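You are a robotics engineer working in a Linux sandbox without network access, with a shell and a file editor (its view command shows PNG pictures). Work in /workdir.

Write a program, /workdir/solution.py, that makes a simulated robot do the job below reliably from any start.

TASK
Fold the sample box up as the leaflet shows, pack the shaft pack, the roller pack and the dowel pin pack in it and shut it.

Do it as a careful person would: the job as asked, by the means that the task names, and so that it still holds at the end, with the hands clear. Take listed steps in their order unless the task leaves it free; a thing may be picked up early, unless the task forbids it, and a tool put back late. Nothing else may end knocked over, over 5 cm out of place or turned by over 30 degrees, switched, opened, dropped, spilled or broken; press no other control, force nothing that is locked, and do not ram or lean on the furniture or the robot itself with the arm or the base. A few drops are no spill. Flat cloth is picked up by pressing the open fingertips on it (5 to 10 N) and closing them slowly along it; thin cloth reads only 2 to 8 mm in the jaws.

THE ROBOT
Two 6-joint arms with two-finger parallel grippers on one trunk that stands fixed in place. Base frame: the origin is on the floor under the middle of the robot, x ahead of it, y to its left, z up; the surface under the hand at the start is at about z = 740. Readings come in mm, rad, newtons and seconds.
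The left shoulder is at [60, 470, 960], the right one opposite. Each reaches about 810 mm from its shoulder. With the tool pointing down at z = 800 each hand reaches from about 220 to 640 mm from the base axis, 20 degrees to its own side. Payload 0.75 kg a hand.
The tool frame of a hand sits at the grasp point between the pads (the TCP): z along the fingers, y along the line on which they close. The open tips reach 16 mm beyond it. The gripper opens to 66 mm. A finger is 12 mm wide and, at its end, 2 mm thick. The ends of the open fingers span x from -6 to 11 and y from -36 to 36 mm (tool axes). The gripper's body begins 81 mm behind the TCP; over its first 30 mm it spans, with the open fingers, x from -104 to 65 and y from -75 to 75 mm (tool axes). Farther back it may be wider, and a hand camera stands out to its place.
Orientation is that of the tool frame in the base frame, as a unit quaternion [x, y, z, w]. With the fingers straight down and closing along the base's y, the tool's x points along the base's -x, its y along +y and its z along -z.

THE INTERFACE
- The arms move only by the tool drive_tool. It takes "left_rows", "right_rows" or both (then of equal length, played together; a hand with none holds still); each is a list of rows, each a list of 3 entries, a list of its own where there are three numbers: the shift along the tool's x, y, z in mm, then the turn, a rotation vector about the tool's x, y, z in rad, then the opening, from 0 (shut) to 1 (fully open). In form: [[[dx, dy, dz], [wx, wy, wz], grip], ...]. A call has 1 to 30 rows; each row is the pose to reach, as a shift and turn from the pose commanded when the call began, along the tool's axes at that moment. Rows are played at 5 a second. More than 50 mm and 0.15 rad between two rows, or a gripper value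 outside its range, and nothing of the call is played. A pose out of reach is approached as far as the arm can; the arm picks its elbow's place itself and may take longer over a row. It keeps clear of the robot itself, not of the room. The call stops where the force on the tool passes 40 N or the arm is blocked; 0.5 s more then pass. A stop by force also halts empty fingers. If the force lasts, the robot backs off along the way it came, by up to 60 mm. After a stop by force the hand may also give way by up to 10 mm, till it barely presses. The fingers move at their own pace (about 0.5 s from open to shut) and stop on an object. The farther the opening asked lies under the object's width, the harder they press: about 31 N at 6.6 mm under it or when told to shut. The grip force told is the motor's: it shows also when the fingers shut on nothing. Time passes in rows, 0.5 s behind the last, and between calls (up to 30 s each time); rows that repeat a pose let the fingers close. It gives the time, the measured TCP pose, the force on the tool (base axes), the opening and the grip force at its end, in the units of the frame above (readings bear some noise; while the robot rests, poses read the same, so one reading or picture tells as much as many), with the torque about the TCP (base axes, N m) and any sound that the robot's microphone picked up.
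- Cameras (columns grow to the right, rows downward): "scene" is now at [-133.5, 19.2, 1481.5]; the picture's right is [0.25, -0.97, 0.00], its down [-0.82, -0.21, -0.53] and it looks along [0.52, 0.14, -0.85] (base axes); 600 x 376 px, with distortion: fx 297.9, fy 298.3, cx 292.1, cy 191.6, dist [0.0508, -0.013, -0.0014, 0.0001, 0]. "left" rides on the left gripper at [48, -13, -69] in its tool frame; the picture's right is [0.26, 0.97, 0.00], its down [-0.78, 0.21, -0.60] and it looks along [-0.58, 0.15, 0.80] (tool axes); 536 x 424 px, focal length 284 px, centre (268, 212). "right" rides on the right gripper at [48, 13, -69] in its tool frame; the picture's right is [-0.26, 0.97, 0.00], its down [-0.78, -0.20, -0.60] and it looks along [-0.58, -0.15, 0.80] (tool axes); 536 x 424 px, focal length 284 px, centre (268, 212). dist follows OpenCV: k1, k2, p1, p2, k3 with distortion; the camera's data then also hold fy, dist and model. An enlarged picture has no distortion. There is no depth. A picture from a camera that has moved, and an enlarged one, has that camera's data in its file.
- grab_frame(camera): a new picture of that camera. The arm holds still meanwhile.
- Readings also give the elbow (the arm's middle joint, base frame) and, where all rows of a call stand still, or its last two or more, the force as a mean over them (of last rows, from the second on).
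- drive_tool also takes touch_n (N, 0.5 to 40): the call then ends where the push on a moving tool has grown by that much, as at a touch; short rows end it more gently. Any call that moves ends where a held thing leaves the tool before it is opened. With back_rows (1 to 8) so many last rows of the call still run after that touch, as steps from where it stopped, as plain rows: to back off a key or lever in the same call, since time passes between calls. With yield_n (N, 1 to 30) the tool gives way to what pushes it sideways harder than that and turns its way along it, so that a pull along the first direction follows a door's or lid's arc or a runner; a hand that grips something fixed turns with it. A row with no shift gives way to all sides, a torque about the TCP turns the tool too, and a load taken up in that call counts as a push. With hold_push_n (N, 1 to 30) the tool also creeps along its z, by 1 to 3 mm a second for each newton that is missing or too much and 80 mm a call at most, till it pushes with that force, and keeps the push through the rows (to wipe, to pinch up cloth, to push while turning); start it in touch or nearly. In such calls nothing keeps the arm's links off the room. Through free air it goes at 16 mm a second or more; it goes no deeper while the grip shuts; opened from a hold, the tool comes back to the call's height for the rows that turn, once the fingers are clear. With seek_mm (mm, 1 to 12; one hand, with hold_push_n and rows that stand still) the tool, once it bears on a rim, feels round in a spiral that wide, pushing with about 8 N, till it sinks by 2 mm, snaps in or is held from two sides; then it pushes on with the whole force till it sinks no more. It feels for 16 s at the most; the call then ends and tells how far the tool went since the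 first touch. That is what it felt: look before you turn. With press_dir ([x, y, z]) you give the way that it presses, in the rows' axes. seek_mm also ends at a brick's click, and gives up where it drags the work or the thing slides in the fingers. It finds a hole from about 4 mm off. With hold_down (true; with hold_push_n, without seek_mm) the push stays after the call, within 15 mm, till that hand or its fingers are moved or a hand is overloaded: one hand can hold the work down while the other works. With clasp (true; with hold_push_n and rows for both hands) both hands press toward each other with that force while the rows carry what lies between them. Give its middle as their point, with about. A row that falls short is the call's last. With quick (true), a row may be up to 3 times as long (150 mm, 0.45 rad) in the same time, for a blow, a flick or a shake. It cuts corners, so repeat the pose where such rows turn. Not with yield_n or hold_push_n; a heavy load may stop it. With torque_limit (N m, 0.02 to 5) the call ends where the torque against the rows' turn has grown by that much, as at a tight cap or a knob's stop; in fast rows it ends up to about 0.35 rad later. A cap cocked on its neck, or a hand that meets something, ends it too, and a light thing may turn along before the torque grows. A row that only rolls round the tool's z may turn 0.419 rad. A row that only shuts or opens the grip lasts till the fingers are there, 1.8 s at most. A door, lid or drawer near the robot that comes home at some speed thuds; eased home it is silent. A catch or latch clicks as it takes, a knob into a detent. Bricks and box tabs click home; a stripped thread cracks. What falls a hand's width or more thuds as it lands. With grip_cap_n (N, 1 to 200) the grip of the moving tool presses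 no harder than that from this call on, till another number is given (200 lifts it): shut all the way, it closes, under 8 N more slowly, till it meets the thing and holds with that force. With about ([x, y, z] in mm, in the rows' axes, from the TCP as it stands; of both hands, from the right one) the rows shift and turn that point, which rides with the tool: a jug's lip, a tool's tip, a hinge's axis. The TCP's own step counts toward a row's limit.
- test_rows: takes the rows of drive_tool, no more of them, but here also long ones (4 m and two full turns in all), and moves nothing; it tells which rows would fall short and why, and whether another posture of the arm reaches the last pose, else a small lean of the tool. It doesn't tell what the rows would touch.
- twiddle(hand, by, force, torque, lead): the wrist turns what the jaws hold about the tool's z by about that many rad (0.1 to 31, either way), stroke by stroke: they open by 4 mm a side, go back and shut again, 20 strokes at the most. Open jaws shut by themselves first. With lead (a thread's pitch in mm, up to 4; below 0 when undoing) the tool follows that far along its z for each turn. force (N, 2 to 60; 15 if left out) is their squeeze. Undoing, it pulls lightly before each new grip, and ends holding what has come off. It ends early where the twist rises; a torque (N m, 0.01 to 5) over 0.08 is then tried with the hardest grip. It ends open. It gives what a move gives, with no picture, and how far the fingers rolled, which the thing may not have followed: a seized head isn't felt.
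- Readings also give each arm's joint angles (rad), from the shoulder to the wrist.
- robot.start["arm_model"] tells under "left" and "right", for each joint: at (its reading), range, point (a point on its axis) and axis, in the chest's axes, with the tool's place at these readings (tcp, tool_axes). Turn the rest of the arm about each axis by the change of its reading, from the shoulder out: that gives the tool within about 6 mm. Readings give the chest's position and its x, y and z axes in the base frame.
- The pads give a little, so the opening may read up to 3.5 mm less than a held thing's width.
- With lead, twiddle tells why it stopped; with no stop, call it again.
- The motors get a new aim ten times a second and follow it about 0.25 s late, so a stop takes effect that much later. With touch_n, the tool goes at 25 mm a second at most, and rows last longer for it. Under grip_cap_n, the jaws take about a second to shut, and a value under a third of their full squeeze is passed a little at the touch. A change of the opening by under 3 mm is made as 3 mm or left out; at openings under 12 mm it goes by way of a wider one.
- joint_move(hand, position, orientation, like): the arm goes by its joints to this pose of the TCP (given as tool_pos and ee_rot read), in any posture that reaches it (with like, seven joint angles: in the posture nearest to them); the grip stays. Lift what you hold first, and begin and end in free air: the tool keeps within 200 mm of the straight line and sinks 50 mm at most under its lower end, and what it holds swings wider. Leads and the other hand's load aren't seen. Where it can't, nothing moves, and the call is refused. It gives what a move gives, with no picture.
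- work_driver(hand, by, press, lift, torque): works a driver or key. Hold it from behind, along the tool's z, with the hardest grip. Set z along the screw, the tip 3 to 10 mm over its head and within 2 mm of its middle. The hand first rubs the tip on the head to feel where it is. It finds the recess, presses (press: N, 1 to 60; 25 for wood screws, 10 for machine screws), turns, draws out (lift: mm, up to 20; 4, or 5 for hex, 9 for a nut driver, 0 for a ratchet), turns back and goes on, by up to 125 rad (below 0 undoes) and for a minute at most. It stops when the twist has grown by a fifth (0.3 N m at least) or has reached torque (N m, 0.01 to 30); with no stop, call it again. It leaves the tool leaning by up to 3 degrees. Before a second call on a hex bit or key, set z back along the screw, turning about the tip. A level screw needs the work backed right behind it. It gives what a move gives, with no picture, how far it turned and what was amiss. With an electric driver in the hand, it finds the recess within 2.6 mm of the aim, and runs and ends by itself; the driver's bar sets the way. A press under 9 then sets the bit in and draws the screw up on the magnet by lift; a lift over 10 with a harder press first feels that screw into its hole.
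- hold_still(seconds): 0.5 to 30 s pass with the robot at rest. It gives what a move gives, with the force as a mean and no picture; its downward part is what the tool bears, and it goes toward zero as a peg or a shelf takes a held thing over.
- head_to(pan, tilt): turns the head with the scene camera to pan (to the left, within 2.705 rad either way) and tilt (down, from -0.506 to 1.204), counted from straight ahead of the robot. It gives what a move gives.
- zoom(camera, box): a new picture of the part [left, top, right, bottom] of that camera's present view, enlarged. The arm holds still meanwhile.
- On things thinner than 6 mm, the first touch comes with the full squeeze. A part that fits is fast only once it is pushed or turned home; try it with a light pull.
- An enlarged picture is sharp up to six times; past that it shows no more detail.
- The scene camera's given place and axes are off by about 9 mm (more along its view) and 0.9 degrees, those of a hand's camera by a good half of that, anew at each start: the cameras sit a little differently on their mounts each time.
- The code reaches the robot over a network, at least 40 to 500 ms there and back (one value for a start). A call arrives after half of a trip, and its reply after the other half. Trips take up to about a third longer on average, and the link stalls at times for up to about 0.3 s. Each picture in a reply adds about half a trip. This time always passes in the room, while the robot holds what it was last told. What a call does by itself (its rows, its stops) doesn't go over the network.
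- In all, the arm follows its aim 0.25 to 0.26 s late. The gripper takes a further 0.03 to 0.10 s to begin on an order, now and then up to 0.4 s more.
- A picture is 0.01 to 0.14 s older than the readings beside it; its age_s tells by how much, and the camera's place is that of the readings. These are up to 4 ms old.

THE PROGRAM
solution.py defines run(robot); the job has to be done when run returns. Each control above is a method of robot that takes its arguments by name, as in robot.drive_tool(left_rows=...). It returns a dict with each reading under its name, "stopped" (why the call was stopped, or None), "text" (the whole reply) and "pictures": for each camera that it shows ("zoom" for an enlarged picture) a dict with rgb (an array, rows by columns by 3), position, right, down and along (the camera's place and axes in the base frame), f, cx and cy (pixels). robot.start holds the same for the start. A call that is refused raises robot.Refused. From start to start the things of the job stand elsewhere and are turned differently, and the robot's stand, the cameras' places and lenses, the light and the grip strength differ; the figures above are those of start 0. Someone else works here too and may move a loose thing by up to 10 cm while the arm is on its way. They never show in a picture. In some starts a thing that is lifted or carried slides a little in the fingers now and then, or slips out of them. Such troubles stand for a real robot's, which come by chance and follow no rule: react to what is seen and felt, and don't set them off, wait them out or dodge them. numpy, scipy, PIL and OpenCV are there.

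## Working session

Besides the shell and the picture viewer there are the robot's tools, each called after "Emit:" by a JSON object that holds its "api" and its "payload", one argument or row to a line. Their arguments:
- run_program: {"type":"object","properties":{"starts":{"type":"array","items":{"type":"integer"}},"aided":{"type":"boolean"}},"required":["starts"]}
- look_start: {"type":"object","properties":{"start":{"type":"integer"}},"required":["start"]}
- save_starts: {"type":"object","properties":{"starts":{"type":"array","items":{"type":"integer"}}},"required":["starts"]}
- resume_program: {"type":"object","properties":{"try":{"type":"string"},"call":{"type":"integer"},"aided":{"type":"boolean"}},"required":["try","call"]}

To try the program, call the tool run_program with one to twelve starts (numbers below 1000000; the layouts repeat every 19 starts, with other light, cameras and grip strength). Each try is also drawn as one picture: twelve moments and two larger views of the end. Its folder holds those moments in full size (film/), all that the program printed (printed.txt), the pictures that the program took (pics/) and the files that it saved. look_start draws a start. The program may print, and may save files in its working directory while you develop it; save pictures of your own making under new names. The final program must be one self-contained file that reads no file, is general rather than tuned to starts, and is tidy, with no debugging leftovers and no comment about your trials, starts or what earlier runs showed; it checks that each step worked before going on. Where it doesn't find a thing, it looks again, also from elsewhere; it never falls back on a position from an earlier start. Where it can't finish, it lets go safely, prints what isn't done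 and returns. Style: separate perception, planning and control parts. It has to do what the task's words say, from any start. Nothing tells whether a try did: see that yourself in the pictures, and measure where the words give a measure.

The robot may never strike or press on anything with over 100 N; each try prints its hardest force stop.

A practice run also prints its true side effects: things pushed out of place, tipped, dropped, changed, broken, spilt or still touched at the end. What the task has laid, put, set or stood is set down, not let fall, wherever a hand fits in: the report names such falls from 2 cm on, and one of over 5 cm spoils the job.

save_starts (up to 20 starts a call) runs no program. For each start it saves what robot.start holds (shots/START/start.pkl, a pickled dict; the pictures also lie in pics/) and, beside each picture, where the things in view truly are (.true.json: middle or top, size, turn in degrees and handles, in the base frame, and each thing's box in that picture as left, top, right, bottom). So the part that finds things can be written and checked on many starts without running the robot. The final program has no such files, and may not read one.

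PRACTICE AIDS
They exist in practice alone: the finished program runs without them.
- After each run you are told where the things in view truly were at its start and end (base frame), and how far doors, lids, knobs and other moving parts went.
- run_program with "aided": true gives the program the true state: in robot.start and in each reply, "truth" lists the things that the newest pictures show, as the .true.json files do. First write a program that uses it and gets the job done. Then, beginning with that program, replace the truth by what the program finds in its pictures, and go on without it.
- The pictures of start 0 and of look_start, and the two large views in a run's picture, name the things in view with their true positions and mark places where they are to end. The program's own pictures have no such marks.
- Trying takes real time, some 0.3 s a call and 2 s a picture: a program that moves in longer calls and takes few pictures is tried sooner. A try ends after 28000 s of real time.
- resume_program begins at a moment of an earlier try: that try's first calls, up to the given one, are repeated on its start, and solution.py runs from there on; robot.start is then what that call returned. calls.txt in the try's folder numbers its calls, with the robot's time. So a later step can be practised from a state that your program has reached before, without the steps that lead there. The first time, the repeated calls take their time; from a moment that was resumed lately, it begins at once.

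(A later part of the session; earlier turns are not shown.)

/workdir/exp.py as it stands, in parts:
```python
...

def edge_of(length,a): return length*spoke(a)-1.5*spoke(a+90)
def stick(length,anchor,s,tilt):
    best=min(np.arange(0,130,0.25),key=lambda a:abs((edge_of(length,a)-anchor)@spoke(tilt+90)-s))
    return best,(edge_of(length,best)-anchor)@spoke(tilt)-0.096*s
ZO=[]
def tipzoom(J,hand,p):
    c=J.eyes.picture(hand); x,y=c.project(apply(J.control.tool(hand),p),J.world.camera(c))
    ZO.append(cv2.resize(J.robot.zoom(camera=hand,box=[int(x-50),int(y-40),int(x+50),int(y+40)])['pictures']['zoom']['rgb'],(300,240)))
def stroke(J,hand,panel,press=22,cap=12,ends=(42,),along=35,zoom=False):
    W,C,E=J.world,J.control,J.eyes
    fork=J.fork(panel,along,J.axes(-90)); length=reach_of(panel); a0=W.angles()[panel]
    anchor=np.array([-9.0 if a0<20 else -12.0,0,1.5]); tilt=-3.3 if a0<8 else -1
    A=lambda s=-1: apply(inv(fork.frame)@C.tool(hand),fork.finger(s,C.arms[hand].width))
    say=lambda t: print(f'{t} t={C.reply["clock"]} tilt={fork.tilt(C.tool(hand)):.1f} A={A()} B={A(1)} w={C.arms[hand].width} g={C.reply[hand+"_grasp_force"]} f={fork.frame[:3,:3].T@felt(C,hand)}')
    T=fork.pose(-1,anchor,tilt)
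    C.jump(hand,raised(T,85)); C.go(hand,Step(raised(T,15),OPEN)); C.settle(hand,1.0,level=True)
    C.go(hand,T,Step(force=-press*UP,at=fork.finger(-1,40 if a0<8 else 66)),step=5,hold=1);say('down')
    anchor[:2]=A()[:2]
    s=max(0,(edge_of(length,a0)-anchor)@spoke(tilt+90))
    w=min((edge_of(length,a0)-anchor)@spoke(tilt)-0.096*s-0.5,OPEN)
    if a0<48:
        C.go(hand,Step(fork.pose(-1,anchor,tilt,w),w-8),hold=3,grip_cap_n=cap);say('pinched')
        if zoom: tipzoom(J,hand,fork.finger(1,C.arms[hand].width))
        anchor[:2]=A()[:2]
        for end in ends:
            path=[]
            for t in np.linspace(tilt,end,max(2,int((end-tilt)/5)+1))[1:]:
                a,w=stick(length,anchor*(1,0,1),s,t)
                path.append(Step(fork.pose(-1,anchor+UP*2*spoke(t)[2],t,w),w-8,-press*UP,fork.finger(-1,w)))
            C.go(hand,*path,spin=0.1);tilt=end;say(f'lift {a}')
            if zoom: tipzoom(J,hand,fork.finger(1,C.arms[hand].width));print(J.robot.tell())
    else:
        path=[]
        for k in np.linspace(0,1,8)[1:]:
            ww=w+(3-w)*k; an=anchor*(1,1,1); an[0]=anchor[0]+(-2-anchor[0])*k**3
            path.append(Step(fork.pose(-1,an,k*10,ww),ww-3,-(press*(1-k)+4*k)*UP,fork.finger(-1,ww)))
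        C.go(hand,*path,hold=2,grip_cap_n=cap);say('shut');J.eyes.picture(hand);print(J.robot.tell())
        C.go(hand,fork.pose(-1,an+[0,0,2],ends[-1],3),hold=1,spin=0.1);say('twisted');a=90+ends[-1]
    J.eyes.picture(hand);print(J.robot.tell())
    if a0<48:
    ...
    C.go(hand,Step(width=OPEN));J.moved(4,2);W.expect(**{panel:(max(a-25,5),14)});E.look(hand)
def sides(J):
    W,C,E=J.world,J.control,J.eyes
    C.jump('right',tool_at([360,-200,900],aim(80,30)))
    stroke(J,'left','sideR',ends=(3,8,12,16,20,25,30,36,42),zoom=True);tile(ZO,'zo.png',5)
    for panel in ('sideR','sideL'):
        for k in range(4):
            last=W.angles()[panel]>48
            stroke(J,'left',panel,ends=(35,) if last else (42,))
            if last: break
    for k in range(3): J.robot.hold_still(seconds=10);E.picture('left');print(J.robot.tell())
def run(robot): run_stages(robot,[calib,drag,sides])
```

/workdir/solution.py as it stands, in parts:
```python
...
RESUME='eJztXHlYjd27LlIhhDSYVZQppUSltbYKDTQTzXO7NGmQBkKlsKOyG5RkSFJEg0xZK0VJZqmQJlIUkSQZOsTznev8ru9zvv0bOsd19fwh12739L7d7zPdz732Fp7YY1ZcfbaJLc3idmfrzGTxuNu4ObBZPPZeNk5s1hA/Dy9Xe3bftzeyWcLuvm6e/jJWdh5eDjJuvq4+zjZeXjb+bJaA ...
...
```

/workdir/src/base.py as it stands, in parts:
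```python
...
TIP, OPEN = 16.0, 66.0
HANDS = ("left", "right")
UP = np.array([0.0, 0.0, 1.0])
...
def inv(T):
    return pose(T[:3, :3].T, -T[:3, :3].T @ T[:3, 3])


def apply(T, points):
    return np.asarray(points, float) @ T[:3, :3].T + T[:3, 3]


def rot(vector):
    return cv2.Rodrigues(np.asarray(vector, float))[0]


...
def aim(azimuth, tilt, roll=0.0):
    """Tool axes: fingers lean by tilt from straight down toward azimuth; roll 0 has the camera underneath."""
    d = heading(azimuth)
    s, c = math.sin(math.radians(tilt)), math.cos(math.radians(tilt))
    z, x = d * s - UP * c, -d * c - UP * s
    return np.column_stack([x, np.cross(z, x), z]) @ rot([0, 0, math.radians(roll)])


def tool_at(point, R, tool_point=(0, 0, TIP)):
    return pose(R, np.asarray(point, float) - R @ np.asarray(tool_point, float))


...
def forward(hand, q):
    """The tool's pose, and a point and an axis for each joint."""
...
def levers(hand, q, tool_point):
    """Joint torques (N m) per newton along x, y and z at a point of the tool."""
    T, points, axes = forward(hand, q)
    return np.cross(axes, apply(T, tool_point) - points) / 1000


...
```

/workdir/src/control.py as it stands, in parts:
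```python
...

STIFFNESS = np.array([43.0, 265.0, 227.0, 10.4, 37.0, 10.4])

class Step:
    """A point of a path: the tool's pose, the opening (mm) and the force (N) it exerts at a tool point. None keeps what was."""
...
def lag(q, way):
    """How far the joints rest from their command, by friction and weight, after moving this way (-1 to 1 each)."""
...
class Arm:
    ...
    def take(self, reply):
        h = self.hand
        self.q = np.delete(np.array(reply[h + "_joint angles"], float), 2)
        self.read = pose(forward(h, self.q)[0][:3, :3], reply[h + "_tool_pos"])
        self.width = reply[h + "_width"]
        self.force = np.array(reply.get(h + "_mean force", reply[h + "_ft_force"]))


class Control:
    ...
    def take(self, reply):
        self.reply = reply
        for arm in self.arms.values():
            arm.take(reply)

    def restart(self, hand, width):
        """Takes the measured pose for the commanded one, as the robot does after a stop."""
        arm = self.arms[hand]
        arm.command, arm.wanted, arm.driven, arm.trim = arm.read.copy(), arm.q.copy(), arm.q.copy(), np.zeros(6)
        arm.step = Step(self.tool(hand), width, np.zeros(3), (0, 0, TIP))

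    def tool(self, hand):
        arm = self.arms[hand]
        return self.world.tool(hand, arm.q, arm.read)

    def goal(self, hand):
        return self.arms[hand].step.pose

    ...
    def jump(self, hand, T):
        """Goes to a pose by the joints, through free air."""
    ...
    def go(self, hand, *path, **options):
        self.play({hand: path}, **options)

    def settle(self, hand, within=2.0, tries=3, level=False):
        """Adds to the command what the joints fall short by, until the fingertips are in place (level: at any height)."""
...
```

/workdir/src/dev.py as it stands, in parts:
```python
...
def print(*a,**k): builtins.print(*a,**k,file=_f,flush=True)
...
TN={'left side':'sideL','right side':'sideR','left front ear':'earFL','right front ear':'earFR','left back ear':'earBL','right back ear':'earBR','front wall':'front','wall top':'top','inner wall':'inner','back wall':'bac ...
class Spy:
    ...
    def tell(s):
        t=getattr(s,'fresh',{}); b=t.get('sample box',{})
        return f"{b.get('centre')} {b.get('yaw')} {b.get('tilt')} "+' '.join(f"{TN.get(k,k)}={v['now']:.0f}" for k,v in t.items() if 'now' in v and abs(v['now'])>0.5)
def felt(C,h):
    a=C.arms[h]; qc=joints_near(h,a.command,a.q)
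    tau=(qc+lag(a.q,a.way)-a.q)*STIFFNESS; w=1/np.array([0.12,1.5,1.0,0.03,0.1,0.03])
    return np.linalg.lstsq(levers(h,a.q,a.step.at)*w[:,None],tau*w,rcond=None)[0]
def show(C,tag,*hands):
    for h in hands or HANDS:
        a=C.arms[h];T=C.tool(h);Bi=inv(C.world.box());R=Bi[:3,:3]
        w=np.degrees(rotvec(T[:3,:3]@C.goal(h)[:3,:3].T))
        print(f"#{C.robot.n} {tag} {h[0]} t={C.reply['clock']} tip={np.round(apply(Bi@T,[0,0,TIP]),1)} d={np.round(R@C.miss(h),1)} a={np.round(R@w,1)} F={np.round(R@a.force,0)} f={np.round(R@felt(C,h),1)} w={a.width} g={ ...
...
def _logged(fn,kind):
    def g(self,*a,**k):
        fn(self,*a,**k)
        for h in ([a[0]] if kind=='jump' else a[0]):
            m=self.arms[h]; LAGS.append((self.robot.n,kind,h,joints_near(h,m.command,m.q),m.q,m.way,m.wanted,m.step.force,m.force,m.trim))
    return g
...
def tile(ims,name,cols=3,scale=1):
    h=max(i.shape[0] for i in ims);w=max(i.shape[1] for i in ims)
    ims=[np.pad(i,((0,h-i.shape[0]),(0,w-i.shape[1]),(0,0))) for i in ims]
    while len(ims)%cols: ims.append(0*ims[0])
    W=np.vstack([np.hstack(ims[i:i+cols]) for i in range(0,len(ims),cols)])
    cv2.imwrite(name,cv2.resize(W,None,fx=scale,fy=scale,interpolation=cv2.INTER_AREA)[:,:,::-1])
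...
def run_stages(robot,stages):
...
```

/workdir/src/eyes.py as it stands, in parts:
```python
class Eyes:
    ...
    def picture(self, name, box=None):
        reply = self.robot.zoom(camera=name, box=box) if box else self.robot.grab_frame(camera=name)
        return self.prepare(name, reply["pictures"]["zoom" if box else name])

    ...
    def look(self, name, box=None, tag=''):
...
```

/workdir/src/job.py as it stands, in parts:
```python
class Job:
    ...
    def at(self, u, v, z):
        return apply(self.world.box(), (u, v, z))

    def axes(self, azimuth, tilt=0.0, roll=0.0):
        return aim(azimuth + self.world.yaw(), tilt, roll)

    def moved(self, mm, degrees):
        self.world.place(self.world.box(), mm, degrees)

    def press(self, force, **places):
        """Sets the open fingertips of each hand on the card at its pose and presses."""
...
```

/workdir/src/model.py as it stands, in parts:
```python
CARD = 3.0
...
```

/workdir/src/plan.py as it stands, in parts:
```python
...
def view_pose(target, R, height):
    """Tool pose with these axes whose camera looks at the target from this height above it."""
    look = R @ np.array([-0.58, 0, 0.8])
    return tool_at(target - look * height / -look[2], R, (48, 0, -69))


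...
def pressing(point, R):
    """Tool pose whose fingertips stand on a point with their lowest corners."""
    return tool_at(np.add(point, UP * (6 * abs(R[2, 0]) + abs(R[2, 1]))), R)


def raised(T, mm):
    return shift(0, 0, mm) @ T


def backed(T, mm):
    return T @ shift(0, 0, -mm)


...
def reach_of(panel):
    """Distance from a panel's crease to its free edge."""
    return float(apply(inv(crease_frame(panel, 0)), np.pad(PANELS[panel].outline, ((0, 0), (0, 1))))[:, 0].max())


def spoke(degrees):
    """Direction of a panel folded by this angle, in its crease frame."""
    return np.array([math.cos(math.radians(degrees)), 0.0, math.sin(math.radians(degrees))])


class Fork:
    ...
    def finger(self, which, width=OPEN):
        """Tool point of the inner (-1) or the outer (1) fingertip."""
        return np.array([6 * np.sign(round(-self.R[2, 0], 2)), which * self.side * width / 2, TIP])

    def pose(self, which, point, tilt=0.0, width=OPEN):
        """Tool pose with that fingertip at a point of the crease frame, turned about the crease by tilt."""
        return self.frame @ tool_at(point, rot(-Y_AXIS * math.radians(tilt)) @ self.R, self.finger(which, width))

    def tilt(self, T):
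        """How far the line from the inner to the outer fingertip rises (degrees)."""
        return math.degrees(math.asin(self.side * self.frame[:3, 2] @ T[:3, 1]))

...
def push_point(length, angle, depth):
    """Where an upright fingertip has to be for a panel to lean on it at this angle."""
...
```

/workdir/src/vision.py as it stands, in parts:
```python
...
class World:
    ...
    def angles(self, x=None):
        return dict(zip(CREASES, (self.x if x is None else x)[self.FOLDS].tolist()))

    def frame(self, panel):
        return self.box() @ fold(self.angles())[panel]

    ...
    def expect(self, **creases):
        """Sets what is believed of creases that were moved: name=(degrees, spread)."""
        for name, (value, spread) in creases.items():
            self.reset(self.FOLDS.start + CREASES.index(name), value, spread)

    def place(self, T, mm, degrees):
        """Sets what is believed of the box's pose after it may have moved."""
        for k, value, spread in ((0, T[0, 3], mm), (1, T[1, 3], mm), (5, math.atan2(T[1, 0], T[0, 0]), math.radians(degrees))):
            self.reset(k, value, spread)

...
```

View /workdir/runs/019_start10/zo.png

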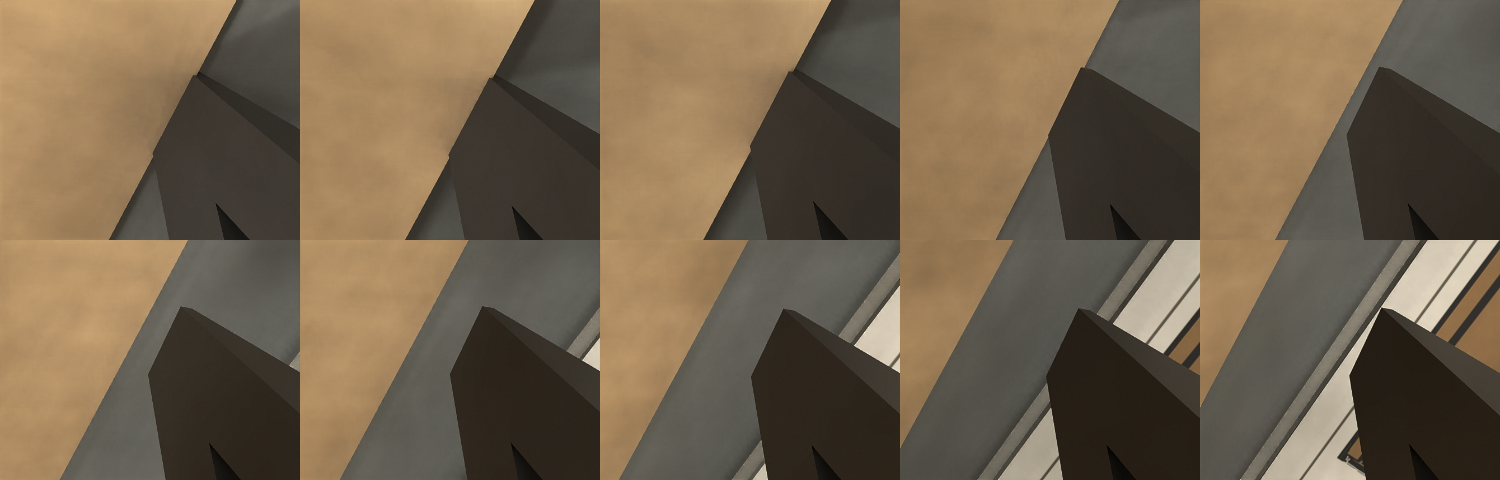

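```bash
cd /workdir && cat > t8.py <<'E'
import pickle,sys,numpy as np
exec(open('src/base.py').read()+open('src/control.py').read())
np.set_printoptions(suppress=True,linewidth=200,precision=2)
L=pickle.load(open(sys.argv[1]+'/lags.pkl','rb'))
for n,kind,h,qc,q,way,wanted,ff,F,trim in L[int(sys.argv[2]):int(sys.argv[3])]:
    lv=levers(h,q,(0,0,16))
    print(n,h[0],'q',np.degrees(q).round(0),'defl',np.degrees(qc+lag(q,way)-q),'ffdeg',np.degrees(lv@ff/STIFFNESS).round(1),'F',F)
E
python3 t8.py runs/019_start10 1 16; grep -m3 -n "torque" runs/019_start10/calls.txt | cut -c1-300; head -c 600 runs/019_start10/calls.txt
```

```text
43 l q [ 40.  58.  38.  -1.  87. -48.] defl [ 0.12  0.04 -0.23 -0.07  0.12 -0.07] ffdeg [0. 0. 0. 0. 0. 0.] F [-12.2  10.2  -0.8]
44 l q [ 40.  64.  40.  -1.  80. -49.] defl [ 0.12 -0.93  1.5  -0.14 -1.04  0.16] ffdeg [0. 0. 0. 0. 0. 0.] F [-0.9 -0.6  2.6]
45 l q [ 40.  64.  42.  -2.  77. -48.] defl [-0.16  2.65  1.55 -0.23 -0.73 -0.37] ffdeg [ 0.   2.7  1.5  0.8 -0.3  0. ] F [ 7.2 -7.4 32.9]
46 l q [ 40.  63.  43.  -2.  76. -48.] defl [-0.14  2.88  1.04 -0.39 -0.18 -0.31] ffdeg [ 0.   2.7  1.5  0.7 -0.3 -0. ] F [ 6.94 -7.21 16.13]
49 l q [ 41.  58.  54.  -5.  66. -46.] defl [ 0.19  2.76  1.04 -0.46  0.16  0.28] ffdeg [0.  2.7 1.6 1.9 0.3 0. ] F [10.5 -9.7 14.8]
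52 l q [ 42.  55.  60.  -9.  60. -42.] defl [0.33 2.69 1.28 0.44 0.04 0.24] ffdeg [ 0.   2.7  1.6  3.1  0.6 -0. ] F [10.7 -8.1 13.8]
55 l q [ 43.  52.  65. -11.  56. -39.] defl [ 0.54  2.56  1.37  0.16 -0.16  0.4 ] ffdeg [ 0.   2.7  1.6  3.8  0.8 -0. ] F [ 8.5 -6.3 16. ]
58 l q [ 44.  50.  69. -15.  51. -34.] defl [0.91 2.62 1.51 0.07 0.01 0.21] ffdeg [0.  2.7 1.7 4.5 1.1 0. ] F [ 9.5 -6.9 14.4]
61 l q [ 45.  49.  73. -19.  47. -29.] defl [1.02 2.59 1.6  0.43 0.05 0.17] ffdeg [ 0.   2.7  1.7  5.4  1.2 -0. ] F [10.1 -7.2 14.2]
64 l q [ 47.  47.  77. -26.  43. -21.] defl [1.13 2.81 1.65 0.3  0.05 0.44] ffdeg [0.  2.7 1.7 6.5 1.2 0. ] F [ 9.3 -6.  15.6]
67 l q [ 48.  46.  81. -34.  40. -12.] defl [1.33 2.92 1.7  0.15 0.09 0.72] ffdeg [0.  2.7 1.7 7.5 0.9 0. ] F [10.1 -6.6 17.1]
70 l q [ 50.  45.  85. -46.  37.   1.] defl [1.34 3.16 1.66 0.59 0.29 0.35] ffdeg [0.  2.7 1.7 8.7 0.3 0. ] F [11.1 -8.  17.7]
73 l q [ 52.  44.  88. -58.  36.  14.] defl [ 1.41  3.31  1.81  0.58 -0.01  0.94] ffdeg [ 0.   2.6  1.7  9.7 -0.7  0. ] F [ 9.  -6.  21.6]
77 l q [ 53.  45.  88. -65.  38.  14.] defl [ 0.03 -0.07  0.18 -0.64  0.01  0.71] ffdeg [0. 0. 0. 0. 0. 0.] F [ 4.2 -5.8 -5.9]
78 l q [ 55.  34.  91. -58.  43.   5.] defl [-0.06 -0.2   0.53 -0.53 -0.22  0.61] ffdeg [0. 0. 0. 0. 0. 0.] F [ 1.3 -1.5 -5.6]
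1 1.3 s joint_move
2 2.8 s joint_move
3 3.0 s grab_frame
4 4.9 s joint_move
5 5.1 s grab_frame
6 9.0 s joint_move
7 9.2 s grab_frame
8 12.7 s joint_move
9 12.8 s grab_frame
10 15.9 s joint_move
11 16.1 s grab_frame
12 18.1 s joint_move
13 18.3 s grab_frame
14 20.2 s joint_move
15 21.8 s joint_move
16 22.0 s grab_frame
17 23.8 s joint_move
18 23.9 s grab_frame
19 26.4 s joint_move
20 26.6 s grab_frame
21 28.2 s joint_move
22 28.4 s grab_frame
23 30.1 s joint_move
24 30.3 s grab_frame
25 32.4 s joint_move
26 32.6 s grab_frame
27 34.4 s joint_move
28 36.2 s joint_move
29 37.6 s joint_move
30 38.9
```

```bash
cd /workdir && grep -n "#" runs/018_start10/log.txt | cut -c1-150 | tail -8; sed -n '78,84p' runs/018_start10/calls.txt
python3 - <<'E'
import re
s=open('src/control.py').read()
s=s.replace('STIFFNESS = np.array([43.0, 265.0, 227.0, 10.4, 37.0, 10.4])','STIFFNESS = np.array([43.0, 265.0, 227.0, 120.0, 120.0, 10.4])')
open('src/control.py','w').write(s)
s=open('src/dev.py').read()
s=s.replace("m.step.force,m.force,m.trim))","m.step.force,m.force,m.trim,self.reply[h+'_ft_force'],self.reply[h+'_ft_torque']))")
s=s.replace("w=1/np.array([0.12,1.5,1.0,0.03,0.1,0.03])","w=1/np.array([0.12,1.5,1.0,0.4,0.4,0.1])")
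open('src/dev.py','w').write(s)
E
```

```text
5:  #51  left s=0.87 n=73 z=1 [380.3  63.6] 3.3  | T [380.0, 67.0, 742.0] 3.0 0 
10:  #60  left s=0.87 n=77 z=1 [377.6  63.7] 4.9 sideR=3 | T [377.0, 67.0, 742.0] 5.0 0 sideR=2
15:  #69  left s=0.86 n=73 z=4 [372.6  62.8] 7.1 sideR=14 | T [371.0, 66.0, 742.0] 7.0 0 sideR=14
36:#72 fail l t=102.0 tip=[-121.5   21.9   13.9] d=[0. 0. 0.] a=[0. 0. 0.] F=[-0. -2.  4.] f=[ 0.4 -0.3 -0.3] w=65.5 g=0.1
37:#72 fail r t=102.0 tip=[ -45.5 -261.1  158.6] d=[-0.7 -1.9 -1.4] a=[-0.1  0.  -0.2] F=[ 8.  3. -2.] f=[-0.5 -0.2  0.5] w=66.1 g=0.1
```

```bash
cd /workdir && cat >> src/dev.py <<'E'
def afresh(J):
    C,W=J.control,J.world
    C.take(J.robot.start)
    for h in HANDS: C.restart(h,round(C.arms[h].width))
    J.eyes.picture('scene'); t=J.robot.truth; b=t['sample box']
    W.place(pose(rot(UP*math.radians(b['yaw'])),b['centre']),4,1); W.expect(**{TN[k]:(v['now'],2) for k,v in t.items() if 'now' in v and k in TN})
E
python3 - <<'E'
s=open('exp.py').read()
s=s[:s.index('def sides(J)')]+'''def sides(J):
    W,C,E=J.world,J.control,J.eyes
    if RESUME: afresh(J);E.look('left')
    else: W.expect(sideR=(14,1))
    stroke(J,'left','sideR',cap=7,press=16,ends=(6,12,20,30,42),zoom=True);tile(ZO,'zo.png',6)
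    for k in range(3):
        last=W.angles()['sideR']>48
        stroke(J,'left','sideR',cap=8,press=16,ends=(35,) if last else (42,))
        if last: break
    for k in range(3): J.robot.hold_still(seconds=10);E.picture('left');print(J.robot.tell())
def run(robot): run_stages(robot,[calib,drag,sides])
'''
open('exp.py','w').write(s)
E
./mk exp.py && ./dr | awk '!s[$1]++' | tail -30; ./mk exp.py 14 drag
```

```text
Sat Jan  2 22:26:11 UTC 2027
== checkpoint calib call 0 t=0.0
sim s 115
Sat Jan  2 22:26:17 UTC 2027
resume runs/014_start10 call 41
```

Emit:
{"api": "resume_program", "payload": {
  "try": "runs/018_start10",
  "call": 69,
  "aided": true
}}

```text
start 10: the program ran to its end; ended at 208 s after 74 calls; force stops 0; side effects: none; picture: runs/020_start10/film.png
truly, at the start (base frame, mm): sample box middle [347.0, 102.0, 741.0], turned -10.0 degrees; shaft pack middle [576.0, -216.0, 752.0], turned 97.0 degrees; sample box inside top [348.0, 104.0, 743.0], turned -10.0 degrees; roller pack middle [481.0, -209.0, 754.0], turned 160.0 degrees; dowel pin pack middle [258.0, -245.0, 750.0], turned -124.0 degrees; sample box back wall middle [366.0, 209.0, 741.0], turned to -0.0 degrees (shut 90.0, open 0.0); sample box left side middle [226.0, 124.0, 741.0], turned to 0.0 degrees (shut 90.0, open 0.0); sample box front wall middle [328.0, -4.0, 741.0], turned to -0.0 degrees (shut 90.0, open 0.0); sample box right side middle [469.0, 81.0, 741.0], turned to 0.0 degrees (shut 90.0, open 0.0); sample box left back ear middle [245.0, 229.0, 741.0], turned to 0.0 degrees (shut 90.0, open 0.0); sample box wall top middle [323.0, -34.0, 741.0], turned to -0.0 degrees (shut 90.0, open 0.0); sample box left front ear middle [207.0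, 18.0, 741.0], turned to -0.0 degrees (shut 90.0, open 0.0); sample box right back ear middle [487.0, 187.0, 741.0], turned to 0.0 degrees (shut 90.0, open 0.0); sample box inner wall middle [318.0, -63.0, 741.0], turned to -0.0 degrees (shut 90.0, open 0.0); sample box right front ear middle [450.0, -25.0, 741.0], turned to -0.0 degrees (shut 90.0, open 0.0); sample box lid middle [384.0, 310.0, 741.0], turned to 0.0 degrees (shut 90.0, open 0.0)
truly, at the end (base frame, mm): sample box middle [335.0, 67.0, 741.0], turned 9.0 degrees; shaft pack middle [576.0, -216.0, 752.0], turned 97.0 degrees; sample box inside top [335.0, 68.0, 743.0], turned 9.0 degrees; roller pack middle [481.0, -209.0, 754.0], turned 160.0 degrees; dowel pin pack middle [258.0, -245.0, 750.0], turned -124.0 degrees; sample box right side middle [447.0, 84.0, 763.0], turned to 52.4 degrees (shut 90.0, open 0.0); sample box right back ear middle [430.0, 190.0, 763.0], turned to 0.1 degrees (shut 90.0, open 0.0); sample box back wall middle [319.0, 174.0, 742.0], turned to 0.0 degrees (shut 90.0, open 0.0); sample box right front ear middle [463.0, -23.0, 763.0], turned to 0.0 degrees (shut 90.0, open 0.0); sample box front wall middle [351.0, -40.0, 742.0], turned to 0.0 degrees (shut 90.0, open 0.0); sample box inner wall middle [360.0, -99.0, 742.0], turned to 0.0 degrees (shut 90.0, open 0.0); sample box right lid wing middle [414.0, 296.0, 742.0], turned to 0.0 degrees (shut 90.0, open 0.0); sample box wall top middle [356.0, -70.0, 742.0], turned to -0.0 degrees (shut 90.0, open 0.0); sample box lid middle [303.0, 276.0, 742.0], turned to -0.0 degrees (shut 90.0, open 0.0); sample box left side middle [213.0, 48.0, 742.0], turned to 0.0 degrees (shut 90.0, open 0.0); sample box left front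 ear middle [230.0, -58.0, 742.0], turned to 0.0 degrees (shut 90.0, open 0.0)
truly, parts that move: sample box back wall turns from 90 (shut) to 0 (open) degrees: -0 at the start, -0 to -0 on the way, 0 at the end; sample box left side turns from 90 (shut) to 0 (open) degrees: 0 at the start, 0 to 0 on the way, 0 at the end; sample box front wall turns from 90 (shut) to 0 (open) degrees: -0 at the start, -0 to 0.2 on the way, 0 at the end; sample box right side turns from 90 (shut) to 0 (open) degrees: 0 at the start, 0 to 106.1 on the way, 52.4 at the end; sample box left back ear turns from 90 (shut) to 0 (open) degrees: 0 at the start, 0 to 0.1 on the way, 0.1 at the end; sample box wall top turns from 90 (shut) to 0 (open) degrees: -0 at the start, -0 to -0 on the way, -0 at the end; sample box left front ear turns from 90 (shut) to 0 (open) degrees: -0 at the start, -0 to -0 on the way, 0 at the end; sample box right back ear turns from 90 (shut) to 0 (open) degrees: 0 at the start, 0 to 0.1 on the way, 0.1 at the end
```

```bash
cd /workdir && cut -c1-170 runs/020_start10/log.txt | head -60
```

```text
  #43  left s=0.87 n=74 z=1 [370.7  64. ] 7.1 sideR=14 | T [371.0, 66.0, 742.0] 7.0 0 sideR=14
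down t=106.1 tilt=-1.2 A=[-8.78  0.23  1.6 ] B=[56.71  0.33  0.27] w=65.5 g=0.0 f=[ -0.6    0.37 -15.88]
pinched t=107.6 tilt=-1.2 A=[-9.19  0.43  1.72] B=[49.1  0.7  0.5] w=58.3 g=6.0 f=[ -0.91   0.98 -14.54]
lift 22.25 t=109.8 tilt=5.7 A=[-9.16  0.72  1.81] B=[48.25  1.09  7.58] w=57.7 g=6.1 f=[ -0.65   0.65 -14.15]
[371.0, 66.0, 741.0] 7.0 0 sideR=22
lift 29.25 t=111.9 tilt=12.0 A=[-9.32  0.66  2.17] B=[46.53  1.12 14.04] w=57.1 g=6.1 f=[ -2.21   2.4  -12.24]
[371.0, 66.0, 741.0] 7.0 0 sideR=29
lift 38.75 t=114.1 tilt=19.6 A=[-9.55  1.53  2.17] B=[43.21  2.01 20.95] w=56.0 g=5.5 f=[ -1.12   1.06 -12.22]
[370.0, 66.0, 741.0] 8.0 0 sideR=38
lift 50.25 t=116.2 tilt=29.9 A=[-7.34  3.17  2.9 ] B=[37.39  3.23 28.62] w=51.6 g=3.5 f=[ -2.63   2.71 -11.14]
[367.0, 67.0, 741.0] 8.0 0 sideR=46
lift 63.75 t=118.2 tilt=41.7 A=[-6.04  4.05  2.71] B=[30.31  4.37 35.12] w=48.7 g=5.5 f=[  0.98  -1.87 -15.29]
[366.0, 67.0, 741.0] 8.0 0 sideR=57
[366.0, 67.0, 741.0] 8.0 0 sideR=57
  #71  left s=0.82 n=74 z=4 [363.9  64. ] 7.2 sideR=27 | T [363.0, 66.0, 742.0] 7.0 0 sideR=26
down t=131.5 tilt=-1.0 A=[-11.69  -0.06   1.95] B=[53.5  -0.    0.79] w=65.2 g=0.1 f=[ -2.09   2.27 -12.76]
pinched t=133.0 tilt=-1.0 A=[-10.97   0.17   2.08] B=[43.22  0.49  1.14] w=54.2 g=5.9 f=[ -0.47   0.53 -15.29]
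lift 78.75 t=135.4 tilt=41.7 A=[-7.98  3.42  3.27] B=[23.82  3.84 31.62] w=42.6 g=8.0 f=[ -0.25  -0.49 -13.92]
[357.0, 67.0, 741.0] 8.0 0 sideR=71
  #83  left s=0.80 n=73 z=8 [354.6  63.2] 7.9 sideR=35~2 | T [352.0, 65.0, 742.0] 8.0 0 sideR=34
down t=149.0 tilt=-1.2 A=[-10.74   0.03   2.22] B=[54.75  0.21  0.88] w=65.5 g=0.2 f=[ -0.98   0.69 -15.45]
pinched t=150.5 tilt=-1.2 A=[-10.17   0.41   2.29] B=[37.62  0.91  1.32] w=47.8 g=5.6 f=[ -0.48   0.53 -14.44]
lift 86.75 t=153.0 tilt=41.8 A=[-7.68  1.8   3.72] B=[17.81  1.69 26.51] w=34.2 g=2.6 f=[ -2.25   2.75 -11.7 ]
[350.0, 66.0, 741.0] 8.0 0 sideR=90
  #96  left s=0.78 n=72 z=6 [347.   63.2] 8.1 sideR=44~2 | T [343.0, 65.0, 742.0] 8.0 0 sideR=44
down t=166.8 tilt=-1.1 A=[-11.68  -0.27   2.5 ] B=[54.11 -0.07  1.22] w=65.8 g=0.1 f=[ -0.91   0.92 -15.26]
pinched t=168.4 tilt=-1.3 A=[-11.13   0.4    2.55] B=[28.26  0.62  1.69] w=39.4 g=3.2 f=[  0.08   0.16 -14.78]
lift 99.75 t=170.7 tilt=41.5 A=[-10.9    0.39   3.89] B=[ 7.15  0.45 19.87] w=24.1 g=0.0 f=[  1.19  -0.94 -13.43]
[343.0, 66.0, 741.0] 9.0 0 sideR=106
  #109  left s=0.81 n=72 z=6 [339.8  64.4] 8.4 sideR=53~2 | T [335.0, 67.0, 741.0] 9.0 0 sideR=52
[335.0, 67.0, 741.0] 9.0 0 sideR=52
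[335.0, 67.0, 741.0] 9.0 0 sideR=52
[335.0, 67.0, 741.0] 9.0 0 sideR=52
== checkpoint sides call 115 t=175.0
```

```bash
cd /workdir
cat > t8.py <<'E'
import pickle,sys,glob,numpy as np
exec(open('src/base.py').read()+open('src/control.py').read())
np.set_printoptions(suppress=True,linewidth=200,precision=2)
X=[];Y=[]
for d in sys.argv[1:]:
  for r in pickle.load(open(d+'/lags.pkl','rb')):
    if len(r)<12: continue
    n,kind,h,qc,q,way,wanted,ff,F,trim,F1,M=r
    T,p,a=forward(h,q); tau=-(levers(h,q,(0,0,0))@F1+a@M)
    X.append(qc-q);Y.append(tau)
X=np.array(X);Y=np.array(Y)
for j in range(6):
    A=np.c_[X[:,j],np.ones(len(X))];c=np.linalg.lstsq(A,Y[:,j],rcond=None)[0]
    print(j,c,'res',np.std(Y[:,j]-A@c).round(3),'tau range',Y[:,j].min().round(2),Y[:,j].max().round(2),'deg',np.degrees([X[:,j].min(),X[:,j].max()]),'corr',np.corrcoef(X[:,j],Y[:,j])[0,1].round(2))
E
python3 t8.py runs/020_start10
python3 - <<'E'
s=open('exp.py').read()
s=s[:s.index('def sides(J)')]+'''def over_point(a): return push_point(53,a,12) if a<=90 else 41*spoke(a)-1.5*spoke(a+90)
def sides(J):
    W,C,E=J.world,J.control,J.eyes
    if RESUME: afresh(J)
    else: W.expect(sideR=(52,1))
    C.jump('left',view_pose(J.at(60,30,0),J.axes(-90,0),220));E.look('left')
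    J.press(15,right=pressing(J.at(-20,-60,CARD),J.axes(90,40)))
    J.moved(2,0.5);E.look('left')
    for k,(end,wait) in enumerate(((100,30),(125,0),(150,0),(175,0),(175,30))):
        fork=J.fork('sideR',50,J.axes(-90,15)); a=W.angles()['sideR']
        start=fork.pose(1,over_point(a)+[8,0,0])
        if not k: C.jump('left',raised(start,70))
        C.go('left',Step(start,OPEN));show(C,'free','left')
        path=[fork.pose(1,over_point(x)) for x in np.linspace(a,end,12)]
        C.go('left',*path,step=8,hold=1);show(C,f'push{end}','left');E.picture('left');print(J.robot.tell())
        C.settle('left');show(C,'settled','left');E.picture('left');print(J.robot.tell())
        if wait: J.robot.hold_still(seconds=wait);J.robot.hold_still(seconds=wait)
        C.go('left',*[fork.pose(1,over_point(x)) for x in np.linspace(end,40,12)],step=8,hold=1)
        W.expect(sideR=(end/2,12));J.moved(1,0.5);E.look('left')
def run(robot): run_stages(robot,[calib,drag,sides])
'''
open('exp.py','w').write(s)
E
./mk exp.py && ./dr | awk '!s[$1]++' | tail -30; ./mk exp.py 14 drag; tail -2 runs/020_start10/calls.txt
```

```text
0 [-34.25  -0.06] res 0.31 tau range -0.89 0.67 deg [-0.25  0.73] corr -0.37
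1 [204.99   4.  ] res 2.848 tau range -3.16 11.59 deg [-2.54  1.63] corr 0.81
2 [235.43   1.03] res 1.123 tau range -3.93 6.84 deg [-1.18  1.38] corr 0.95
3 [32.7   0.07] res 0.493 tau range -0.58 1.68 deg [-0.51  0.78] corr 0.33
4 [-70.84  -0.21] res 1.454 tau range -2.77 2.44 deg [-0.75  0.55] corr -0.26
5 [-5.18 -0.  ] res 0.071 tau range -0.21 0.1 deg [-0.38  0.46] corr -0.3
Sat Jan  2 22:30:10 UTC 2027
== checkpoint calib call 0 t=0.0
sides:1032 go left {'fing-sideR': -1, 'hands': 15}
sides:1035 go left {'fing-sideR': -1, 'hands': 15}
sim s 123
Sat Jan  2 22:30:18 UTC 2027
resume runs/014_start10 call 41
142 208.0 s hold_still
143 208.2 s grab_frame
```

Emit:
{"api": "resume_program", "payload": {
  "try": "runs/020_start10",
  "call": 143,
  "aided": true
}}

```text
start 10: the program ran to its end; ended at 336 s after 51 calls; force stops 1, the hardest at 40 N; side effects: samples is still touched; samples right side is still touched; picture: runs/021_start10/film.png
truly, at the start (base frame, mm): sample box middle [347.0, 102.0, 741.0], turned -10.0 degrees; shaft pack middle [576.0, -216.0, 752.0], turned 97.0 degrees; sample box inside top [348.0, 104.0, 743.0], turned -10.0 degrees; roller pack middle [481.0, -209.0, 754.0], turned 160.0 degrees; dowel pin pack middle [258.0, -245.0, 750.0], turned -124.0 degrees; sample box back wall middle [366.0, 209.0, 741.0], turned to -0.0 degrees (shut 90.0, open 0.0); sample box left side middle [226.0, 124.0, 741.0], turned to 0.0 degrees (shut 90.0, open 0.0); sample box front wall middle [328.0, -4.0, 741.0], turned to -0.0 degrees (shut 90.0, open 0.0); sample box right side middle [469.0, 81.0, 741.0], turned to 0.0 degrees (shut 90.0, open 0.0); sample box left back ear middle [245.0, 229.0, 741.0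], turned to 0.0 degrees (shut 90.0, open 0.0); sample box wall top middle [323.0, -34.0, 741.0], turned to -0.0 degrees (shut 90.0, open 0.0); sample box left front ear middle [207.0, 18.0, 741.0], turned to -0.0 degrees (shut 90.0, open 0.0); sample box right back ear middle [487.0, 187.0, 741.0], turned to 0.0 degrees (shut 90.0, open 0.0); sample box inner wall middle [318.0, -63.0, 741.0], turned to -0.0 degrees (shut 90.0, open 0.0); sample box right front ear middle [450.0, -25.0, 741.0], turned to -0.0 degrees (shut 90.0, open 0.0); sample box lid middle [384.0, 310.0, 741.0], turned to 0.0 degrees (shut 90.0, open 0.0)
truly, at the end (base frame, mm): sample box middle [334.0, 67.0, 741.0], turned 9.0 degrees; shaft pack middle [576.0, -216.0, 752.0], turned 97.0 degrees; sample box inside top [334.0, 69.0, 743.0], turned 9.0 degrees; roller pack middle [481.0, -209.0, 754.0], turned 160.0 degrees; dowel pin pack middle [258.0, -245.0, 750.0], turned -124.0 degrees; sample box front wall middle [351.0, -40.0, 742.0], turned to 0.0 degrees (shut 90.0, open 0.0); sample box right back ear middle [402.0, 165.0, 777.0], turned to -74.2 degrees (shut 90.0, open 0.0); sample box right side middle [405.0, 78.0, 751.0], turned to 158.7 degrees (shut 90.0, open 0.0); sample box wall top middle [356.0, -69.0, 742.0], turned to -0.0 degrees (shut 90.0, open 0.0); sample box back wall middle [318.0, 174.0, 742.0], turned to 0.0 degrees (shut 90.0, open 0.0); sample box inner wall middle [360.0, -98.0, 742.0], turned to 0.0 degrees (shut 90.0, open 0.0); sample box right front ear middle [429.0, -6.0, 777.0], turned to -74.2 degrees (shut 90.0, open 0.0); sample box left front ear middle [229.0, -58.0, 742.0], turned to 0.0 degrees (shut 90.0, open 0.0); sample box left side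 middle [213.0, 48.0, 742.0], turned to 0.0 degrees (shut 90.0, open 0.0); sample box left back ear middle [197.0, 155.0, 742.0], turned to 0.1 degrees (shut 90.0, open 0.0); sample box lid middle [302.0, 276.0, 742.0], turned to -0.0 degrees (shut 90.0, open 0.0)
truly, parts that move: sample box back wall turns from 90 (shut) to 0 (open) degrees: -0 at the start, -0 to -0 on the way, 0 at the end; sample box left side turns from 90 (shut) to 0 (open) degrees: 0 at the start, 0 to 0 on the way, 0 at the end; sample box front wall turns from 90 (shut) to 0 (open) degrees: -0 at the start, -0 to 0.2 on the way, 0 at the end; sample box right side turns from 90 (shut) to 0 (open) degrees: 0 at the start, 0 to 161.2 on the way, 158.7 at the end; sample box left back ear turns from 90 (shut) to 0 (open) degrees: 0 at the start, 0 to 0.1 on the way, 0.1 at the end; sample box wall top turns from 90 (shut) to 0 (open) degrees: -0 at the start, -0 to -0 on the way, -0 at the end; sample box left front ear turns from 90 (shut) to 0 (open) degrees: -0 at the start, -0 to -0 on the way, 0 at the end; sample box right back ear turns from 90 (shut) to 0 (open) degrees: 0 at the start, -78.8 to 0.1 on the way, -74.2 at the end
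```

```bash
cd /workdir && cut -c1-190 runs/021_start10/log.txt | head -60
```

```text
  #44  left s=0.81 n=157 z=2 [333.7  64.1] 8.4 back=1 sideR=51 earFR=1 | T [335.0, 67.0, 741.0] 9.0 0 sideR=52
#47 press r t=215.9 tip=[-22.1 -60.7   8.3] d=[-2.1 -0.7  1.4] a=[ 0.1 -0.1  0. ] F=[-1. -3. 23.] f=[  0.2   0.2 -16.1] w=66.1 g=0.0
  #48  left s=0.77 n=135 z=0 [333.9  64.3] 8.3 back=1 sideR=51 earFR=1 | T [335.0, 67.0, 741.0] 9.0 0 sideR=52
#50 free l t=218.8 tip=[103.8  46.1  31.5] d=[-1.1  1.9  0.3] a=[ 0.3  0.1 -0. ] F=[ 2. -1.  3.] f=[ 0.7 -0.8  0.2] w=65.5 g=0.0
#51 push100 l t=222.1 tip=[62.5 47.9 42.6] d=[ 4.6  3.7 -1.1] a=[ 0.1 -0.3  0.3] F=[10. -9. -5.] f=[-2.8  2.3  4.4] w=66.1 g=0.8
[335.0, 67.0, 741.0] 9.0 0 sideR=93
#55 settled l t=225.6 tip=[59.  45.5 43.8] d=[1.1 1.3 0.1] a=[0.  0.1 0.1] F=[ 5.  2. -5.] f=[-3.1 -0.2  2.9] w=66.1 g=0.8
[335.0, 67.0, 741.0] 9.0 0 sideR=98
  #60  left s=0.79 n=69 z=0 [333.9  64.4] 8.3 back=1 sideR=52 earFR=1 | T [335.0, 67.0, 741.0] 9.0 0 sideR=54
#61 free l t=291.8 tip=[102.6  44.9  31.2] d=[-1.4  0.7 -0.8] a=[0.2 0.4 0.1] F=[ 0.  0. -6.] f=[ 1.6 -2.1 -1.7] w=65.5 g=0.1
#62 push125 l t=295.1 tip=[50.  47.7 40.9] d=[8.8 3.5 3.4] a=[-0.4 -0.6  0.9] F=[ 9. -7. -2.] f=[-2.4  0.6 -0.5] w=66.1 g=1.2
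[335.0, 67.0, 741.0] 9.0 0 sideR=111
#65 settled l t=297.6 tip=[40.7 45.4 37.2] d=[-0.6  1.1 -0.3] a=[0.3 0.  0.1] F=[3. 4. 5.] f=[-1.3 -2.5 -0.5] w=66.1 g=1.4
[335.0, 67.0, 741.0] 9.0 0 sideR=126
  #68  left s=0.64 n=58 z=0 [334.1  64.5] 8.2 back=1 sideR=66 | T [335.0, 67.0, 741.0] 9.0 0 sideR=68
#69 free l t=302.4 tip=[91.8 45.5 38.4] d=[-1.2  1.3 -0.6] a=[0.2 0.4 0. ] F=[ 6. -7. -5.] f=[ 1.5 -2.2 -1.8] w=65.5 g=0.1
#70 push150 l t=305.7 tip=[36.6 45.9 31. ] d=[7.9 1.7 6.1] a=[-0.7 -0.5  0.8] F=[ 3.  1. 10.] f=[-0.4 -2.  -6.1] w=66.1 g=1.5
[335.0, 67.0, 741.0] 9.0 0 sideR=136 earBR=-2 earFR=-2
#74 settled l t=309.3 tip=[32.1 46.  25. ] d=[3.4 1.8 0.2] a=[-0.1 -0.3  0. ] F=[ 5.  5. 13.] f=[-5.9  2.2 -4.5] w=66.1 g=1.4
[335.0, 67.0, 741.0] 9.0 0 sideR=147 earBR=-28 earFR=-28
  #77  left s=0.60 n=41 z=1 [334.6  64.7] 8.0 back=1 sideR=82 | T [335.0, 67.0, 741.0] 9.0 0 sideR=83 earBR=-10 earFR=-10
#78 free l t=315.3 tip=[78.7 44.6 42.4] d=[-0.8  0.4 -0.8] a=[0.1 0.2 0.1] F=[ 7. -8. -5.] f=[-0.6  0.9  2.4] w=65.5 g=0.1
#79 push175 l t=318.6 tip=[37.2 42.7 21.6] d=[14.4 -1.5 13.5] a=[-1.5 -1.5  0.6] F=[ 1.  0. 18.] f=[ -0.8  -2.7 -12.7] w=65.8 g=0.7
[335.0, 67.0, 741.0] 9.0 0 sideR=145 earBR=-24 earFR=-24
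#83 settled l t=322.1 tip=[32.7 43.2 14.4] d=[ 9.9 -1.   6.3] a=[-0.8 -1.5 -0.4] F=[14. -1. 27.] f=[ -8.2   0.5 -28.5] w=66.1 g=0.9
[335.0, 67.0, 741.0] 9.0 0 earBR=-78 sideR=161 earFR=-78
  #86  left s=0.46 n=22 z=0 [334.4  64.9] 8.0 back=1 sideR=88~2 | T [334.0, 67.0, 741.0] 9.0 0 sideR=92 earBR=-39 earFR=-39
#87 free l t=329.3 tip=[74.2 44.5 43.3] d=[-0.3  0.3 -0.6] a=[ 0.1  0.3 -0.3] F=[ 6. -8. -4.] f=[ 0.9 -1.4 -1.6] w=65.5 g=0.0
#88 push175 l t=332.6 tip=[29.6 44.  17.9] d=[ 6.8 -0.2  9.8] a=[-0.8 -0.4  0.5] F=[ 1.  2. 13.] f=[  2.4  -6.1 -13.7] w=65.5 g=0.1
[334.0, 67.0, 741.0] 9.0 0 earBR=-70 sideR=158 earFR=-70
   EXTRA 92 ['stopped in row 2 (left hand): the force on the tool passed its limit at 40 N (the readings are from after the stop); the commanded pose is now the measured one']
Traceback (most recent call last):
  File "solution.py", line 939, in run_stages
    f(J); checkpoint(J,f.__name__)
    ~^^^
  File "solution.py", line 1033, in sides
    C.settle('left');show(C,'settled','left');E.picture('left');print(J.robot.tell())
    ~~~~~~~~^^^^^^^^
  File "solution.py", line 599, in settle
    self.go(hand, Step(), hold=1, trimmed=True)
    ~~~~~~~^^^^^^^^^^^^^^^^^^^^^^^^^^^^^^^^^^^^
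  File "solution.py", line 584, in go
    self.play({hand: path}, **options)
    ~~~~~~~~~^^^^^^^^^^^^^^^^^^^^^^^^^
  File "solution.py", line 901, in g
    fn(self,*a,**k)
    ~~^^^^^^^^^^^^^
  File "solution.py", line 617, in play
    raise Stopped(trouble)
<run_path>.Stopped: stopped in row 2 (left hand): the force on the tool passed its limit at 40 N (the readings are from after the stop); the commanded pose is now the measured one

#92 fail l t=336.2 tip=[29.8 43.7 17.3] d=[0. 0. 0.] a=[0. 0. 0.] F=[-2.  3.  5.] f=[ 1.3 -2.  -3.7] w=65.2 g=0.0
#92 fail r t=336.2 tip=[-23.1 -61.8   8.7] d=[-2.7 -1.   1.8] a=[0.1 0.1 0. ] F=[-2. -1.  3.] f=[  1.    1.4 -17. ] w=66.1 g=0.1
```

```bash
cd /workdir
python3 - <<'E'
s=open('exp_head.py').read()
open('exp.py','w').write(s+'''
def edge_of(length,a): return length*spoke(a)-1.5*spoke(a+90)
def stick(length,anchor,s,tilt):
    best=min(np.arange(-5,130,0.25),key=lambda a:abs((edge_of(length,a)-anchor)@spoke(tilt+90)-s))
    return best,(edge_of(length,best)-anchor)@spoke(tilt)-0.096*s
def stroke(J,hand,panel,R,along,press=14,cap=6,end=36,tilt=-3.3,spin=0.14,length=None,crease=None):
    W,C,E=J.world,J.control,J.eyes
    fork=J.fork(crease or panel,along,R); length=length or reach_of(panel); a0=W.angles()[panel]
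    anchor=np.array([length+3.5-OPEN if length>50 else -15,0,1.5])
    A=lambda s=-1: apply(inv(fork.frame)@C.tool(hand),fork.finger(s,C.arms[hand].width))
    say=lambda t: print(f'{t} tilt={fork.tilt(C.tool(hand)):.1f} A={A().round(1)} B={A(1).round(1)} w={C.arms[hand].width} g={C.reply[hand+"_grasp_force"]} f={(fork.frame[:3,:3].T@felt(C,hand)).round(0)}')
    T=fork.pose(-1,anchor,tilt)
    C.jump(hand,raised(T,70)); C.go(hand,Step(raised(T,12),OPEN)); C.settle(hand,1.0,level=True)
    C.go(hand,T,Step(force=-press*UP,at=fork.finger(-1,45)),step=5,hold=1);say(panel+' down')
    anchor[:2]=A()[:2]
    w=min(length-anchor[0]-0.3,OPEN)
    C.go(hand,Step(fork.pose(-1,anchor,tilt,w),w-8),hold=3,grip_cap_n=cap);say('pinched')
    anchor[:2]=A()[:2]
    path=[]
    for t in np.linspace(tilt,end,6)[1:]:
        a,w=stick(length,anchor*(1,0,1),-2,t)
        path.append(Step(fork.pose(-1,anchor+UP*2*spoke(t)[2],t,w),w-8,-press*UP,fork.finger(-1,w)))
    C.go(hand,*path,spin=spin);say(f'lift {a} {w:.1f}')
    E.picture(hand);print(J.robot.tell())
    C.go(hand,Step(force=np.zeros(3)),raised(C.goal(hand),3),Step(width=OPEN),grip_cap_n=200)
    C.go(hand,backed(C.goal(hand),25),raised(backed(C.goal(hand),25),40))
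    J.moved(3,2);W.expect(**{panel:(12,10)});E.look(hand)
def sides(J):
    W,C,E=J.world,J.control,J.eyes
    C.jump('right',tool_at([360,-250,900],aim(80,30)))
    stroke(J,'left','sideL',J.axes(-90),35)
    stroke(J,'left','sideR',J.axes(-90),40)
    stroke(J,'left','wingL',J.axes(-90),15)
    stroke(J,'left','wingR',J.axes(-90),15)
    stroke(J,'left','flap',J.axes(0),0)
    C.jump('left',tool_at([330,330,950],aim(-30,0)))
    stroke(J,'right','inner',J.axes(0),0,length=57.5,crease='top')
def run(robot): run_stages(robot,[calib,drag,sides])
''')
E
./mk exp.py && ./dr | awk '!s[$0]++' | tail -30; ./mk exp.py 14 drag
```

```text
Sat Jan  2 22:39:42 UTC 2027
== checkpoint calib call 0 t=0.0
== checkpoint drag call 0 t=0.0
stroke:984 go left {'margin': 11, 'fing-base': 0, 'fing-sideR': 3}
stroke:983 go left {'margin': 6, 'fing-sideR': -1}
stroke:984 go left {'margin': 4, 'fing-base': 0, 'fing-sideR': -1}
stroke:987 go left {'margin': 6, 'fing-base': 0, 'fing-sideR': 0}
stroke:993 go right {'margin': -1, 'fing-front': 2, 'fing-top': 1, 'fing-inner': 3}
stroke:995 go right {'margin': -1, 'fing-front': 1, 'fing-top': 3, 'fing-inner': 6}
Traceback (most recent call last):
  File "solution.py", line 939, in run_stages
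    f(J); checkpoint(J,f.__name__)
    ~^^^
  File "solution.py", line 1007, in sides
    stroke(J,'right','inner',J.axes(0),0,length=57.5,crease='top')
    ~~~~~~^^^^^^^^^^^^^^^^^^^^^^^^^^^^^^^^^^^^^^^^^^^^^^^^^^^^^^^^
  File "solution.py", line 996, in stroke
    C.go(hand,backed(C.goal(hand),25),raised(backed(C.goal(hand),25),40))
    ~~~~^^^^^^^^^^^^^^^^^^^^^^^^^^^^^^^^^^^^^^^^^^^^^^^^^^^^^^^^^^^^^^^^^
  File "solution.py", line 584, in go
    self.play({hand: path}, **options)
    ~~~~~~~~~^^^^^^^^^^^^^^^^^^^^^^^^^
  File "/workdir/dry.py", line 50, in play
    rows=C.rows(paths,step,spin,hold,trimmed);n=len(next(iter(rows.values())));CLK[0]+=n*0.2+0.9
  File "solution.py", line 635, in rows
    q = self.readings_for(h, s.pose, q)
  File "solution.py", line 569, in readings_for
    raise Stopped(f"the {hand} hand can't reach {np.round(T[:3, 3])}")
Stopped: the right hand can't reach [399. -78. 797.]

sim s 150
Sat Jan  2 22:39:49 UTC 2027
resume runs/014_start10 call 41
```

```bash
cd /workdir && sed -i "s/length=57.5,crease='top')/length=57.5,crease='top',end=26)/; s/J.axes(-90),40)/J.axes(-90),50)/" exp.py && ./mk exp.py && ./dr | awk '!s[$0]++' | tail -4; ./mk exp.py 14 drag
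```

```text
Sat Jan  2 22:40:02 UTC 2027
stroke:984 go left {'margin': 4, 'fing-base': 0, 'fing-sideR': -1}
stroke:987 go left {'margin': 6, 'fing-base': 0, 'fing-sideR': 0}
== checkpoint sides call 0 t=0.0
sim s 152
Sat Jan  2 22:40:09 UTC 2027
resume runs/014_start10 call 41
```

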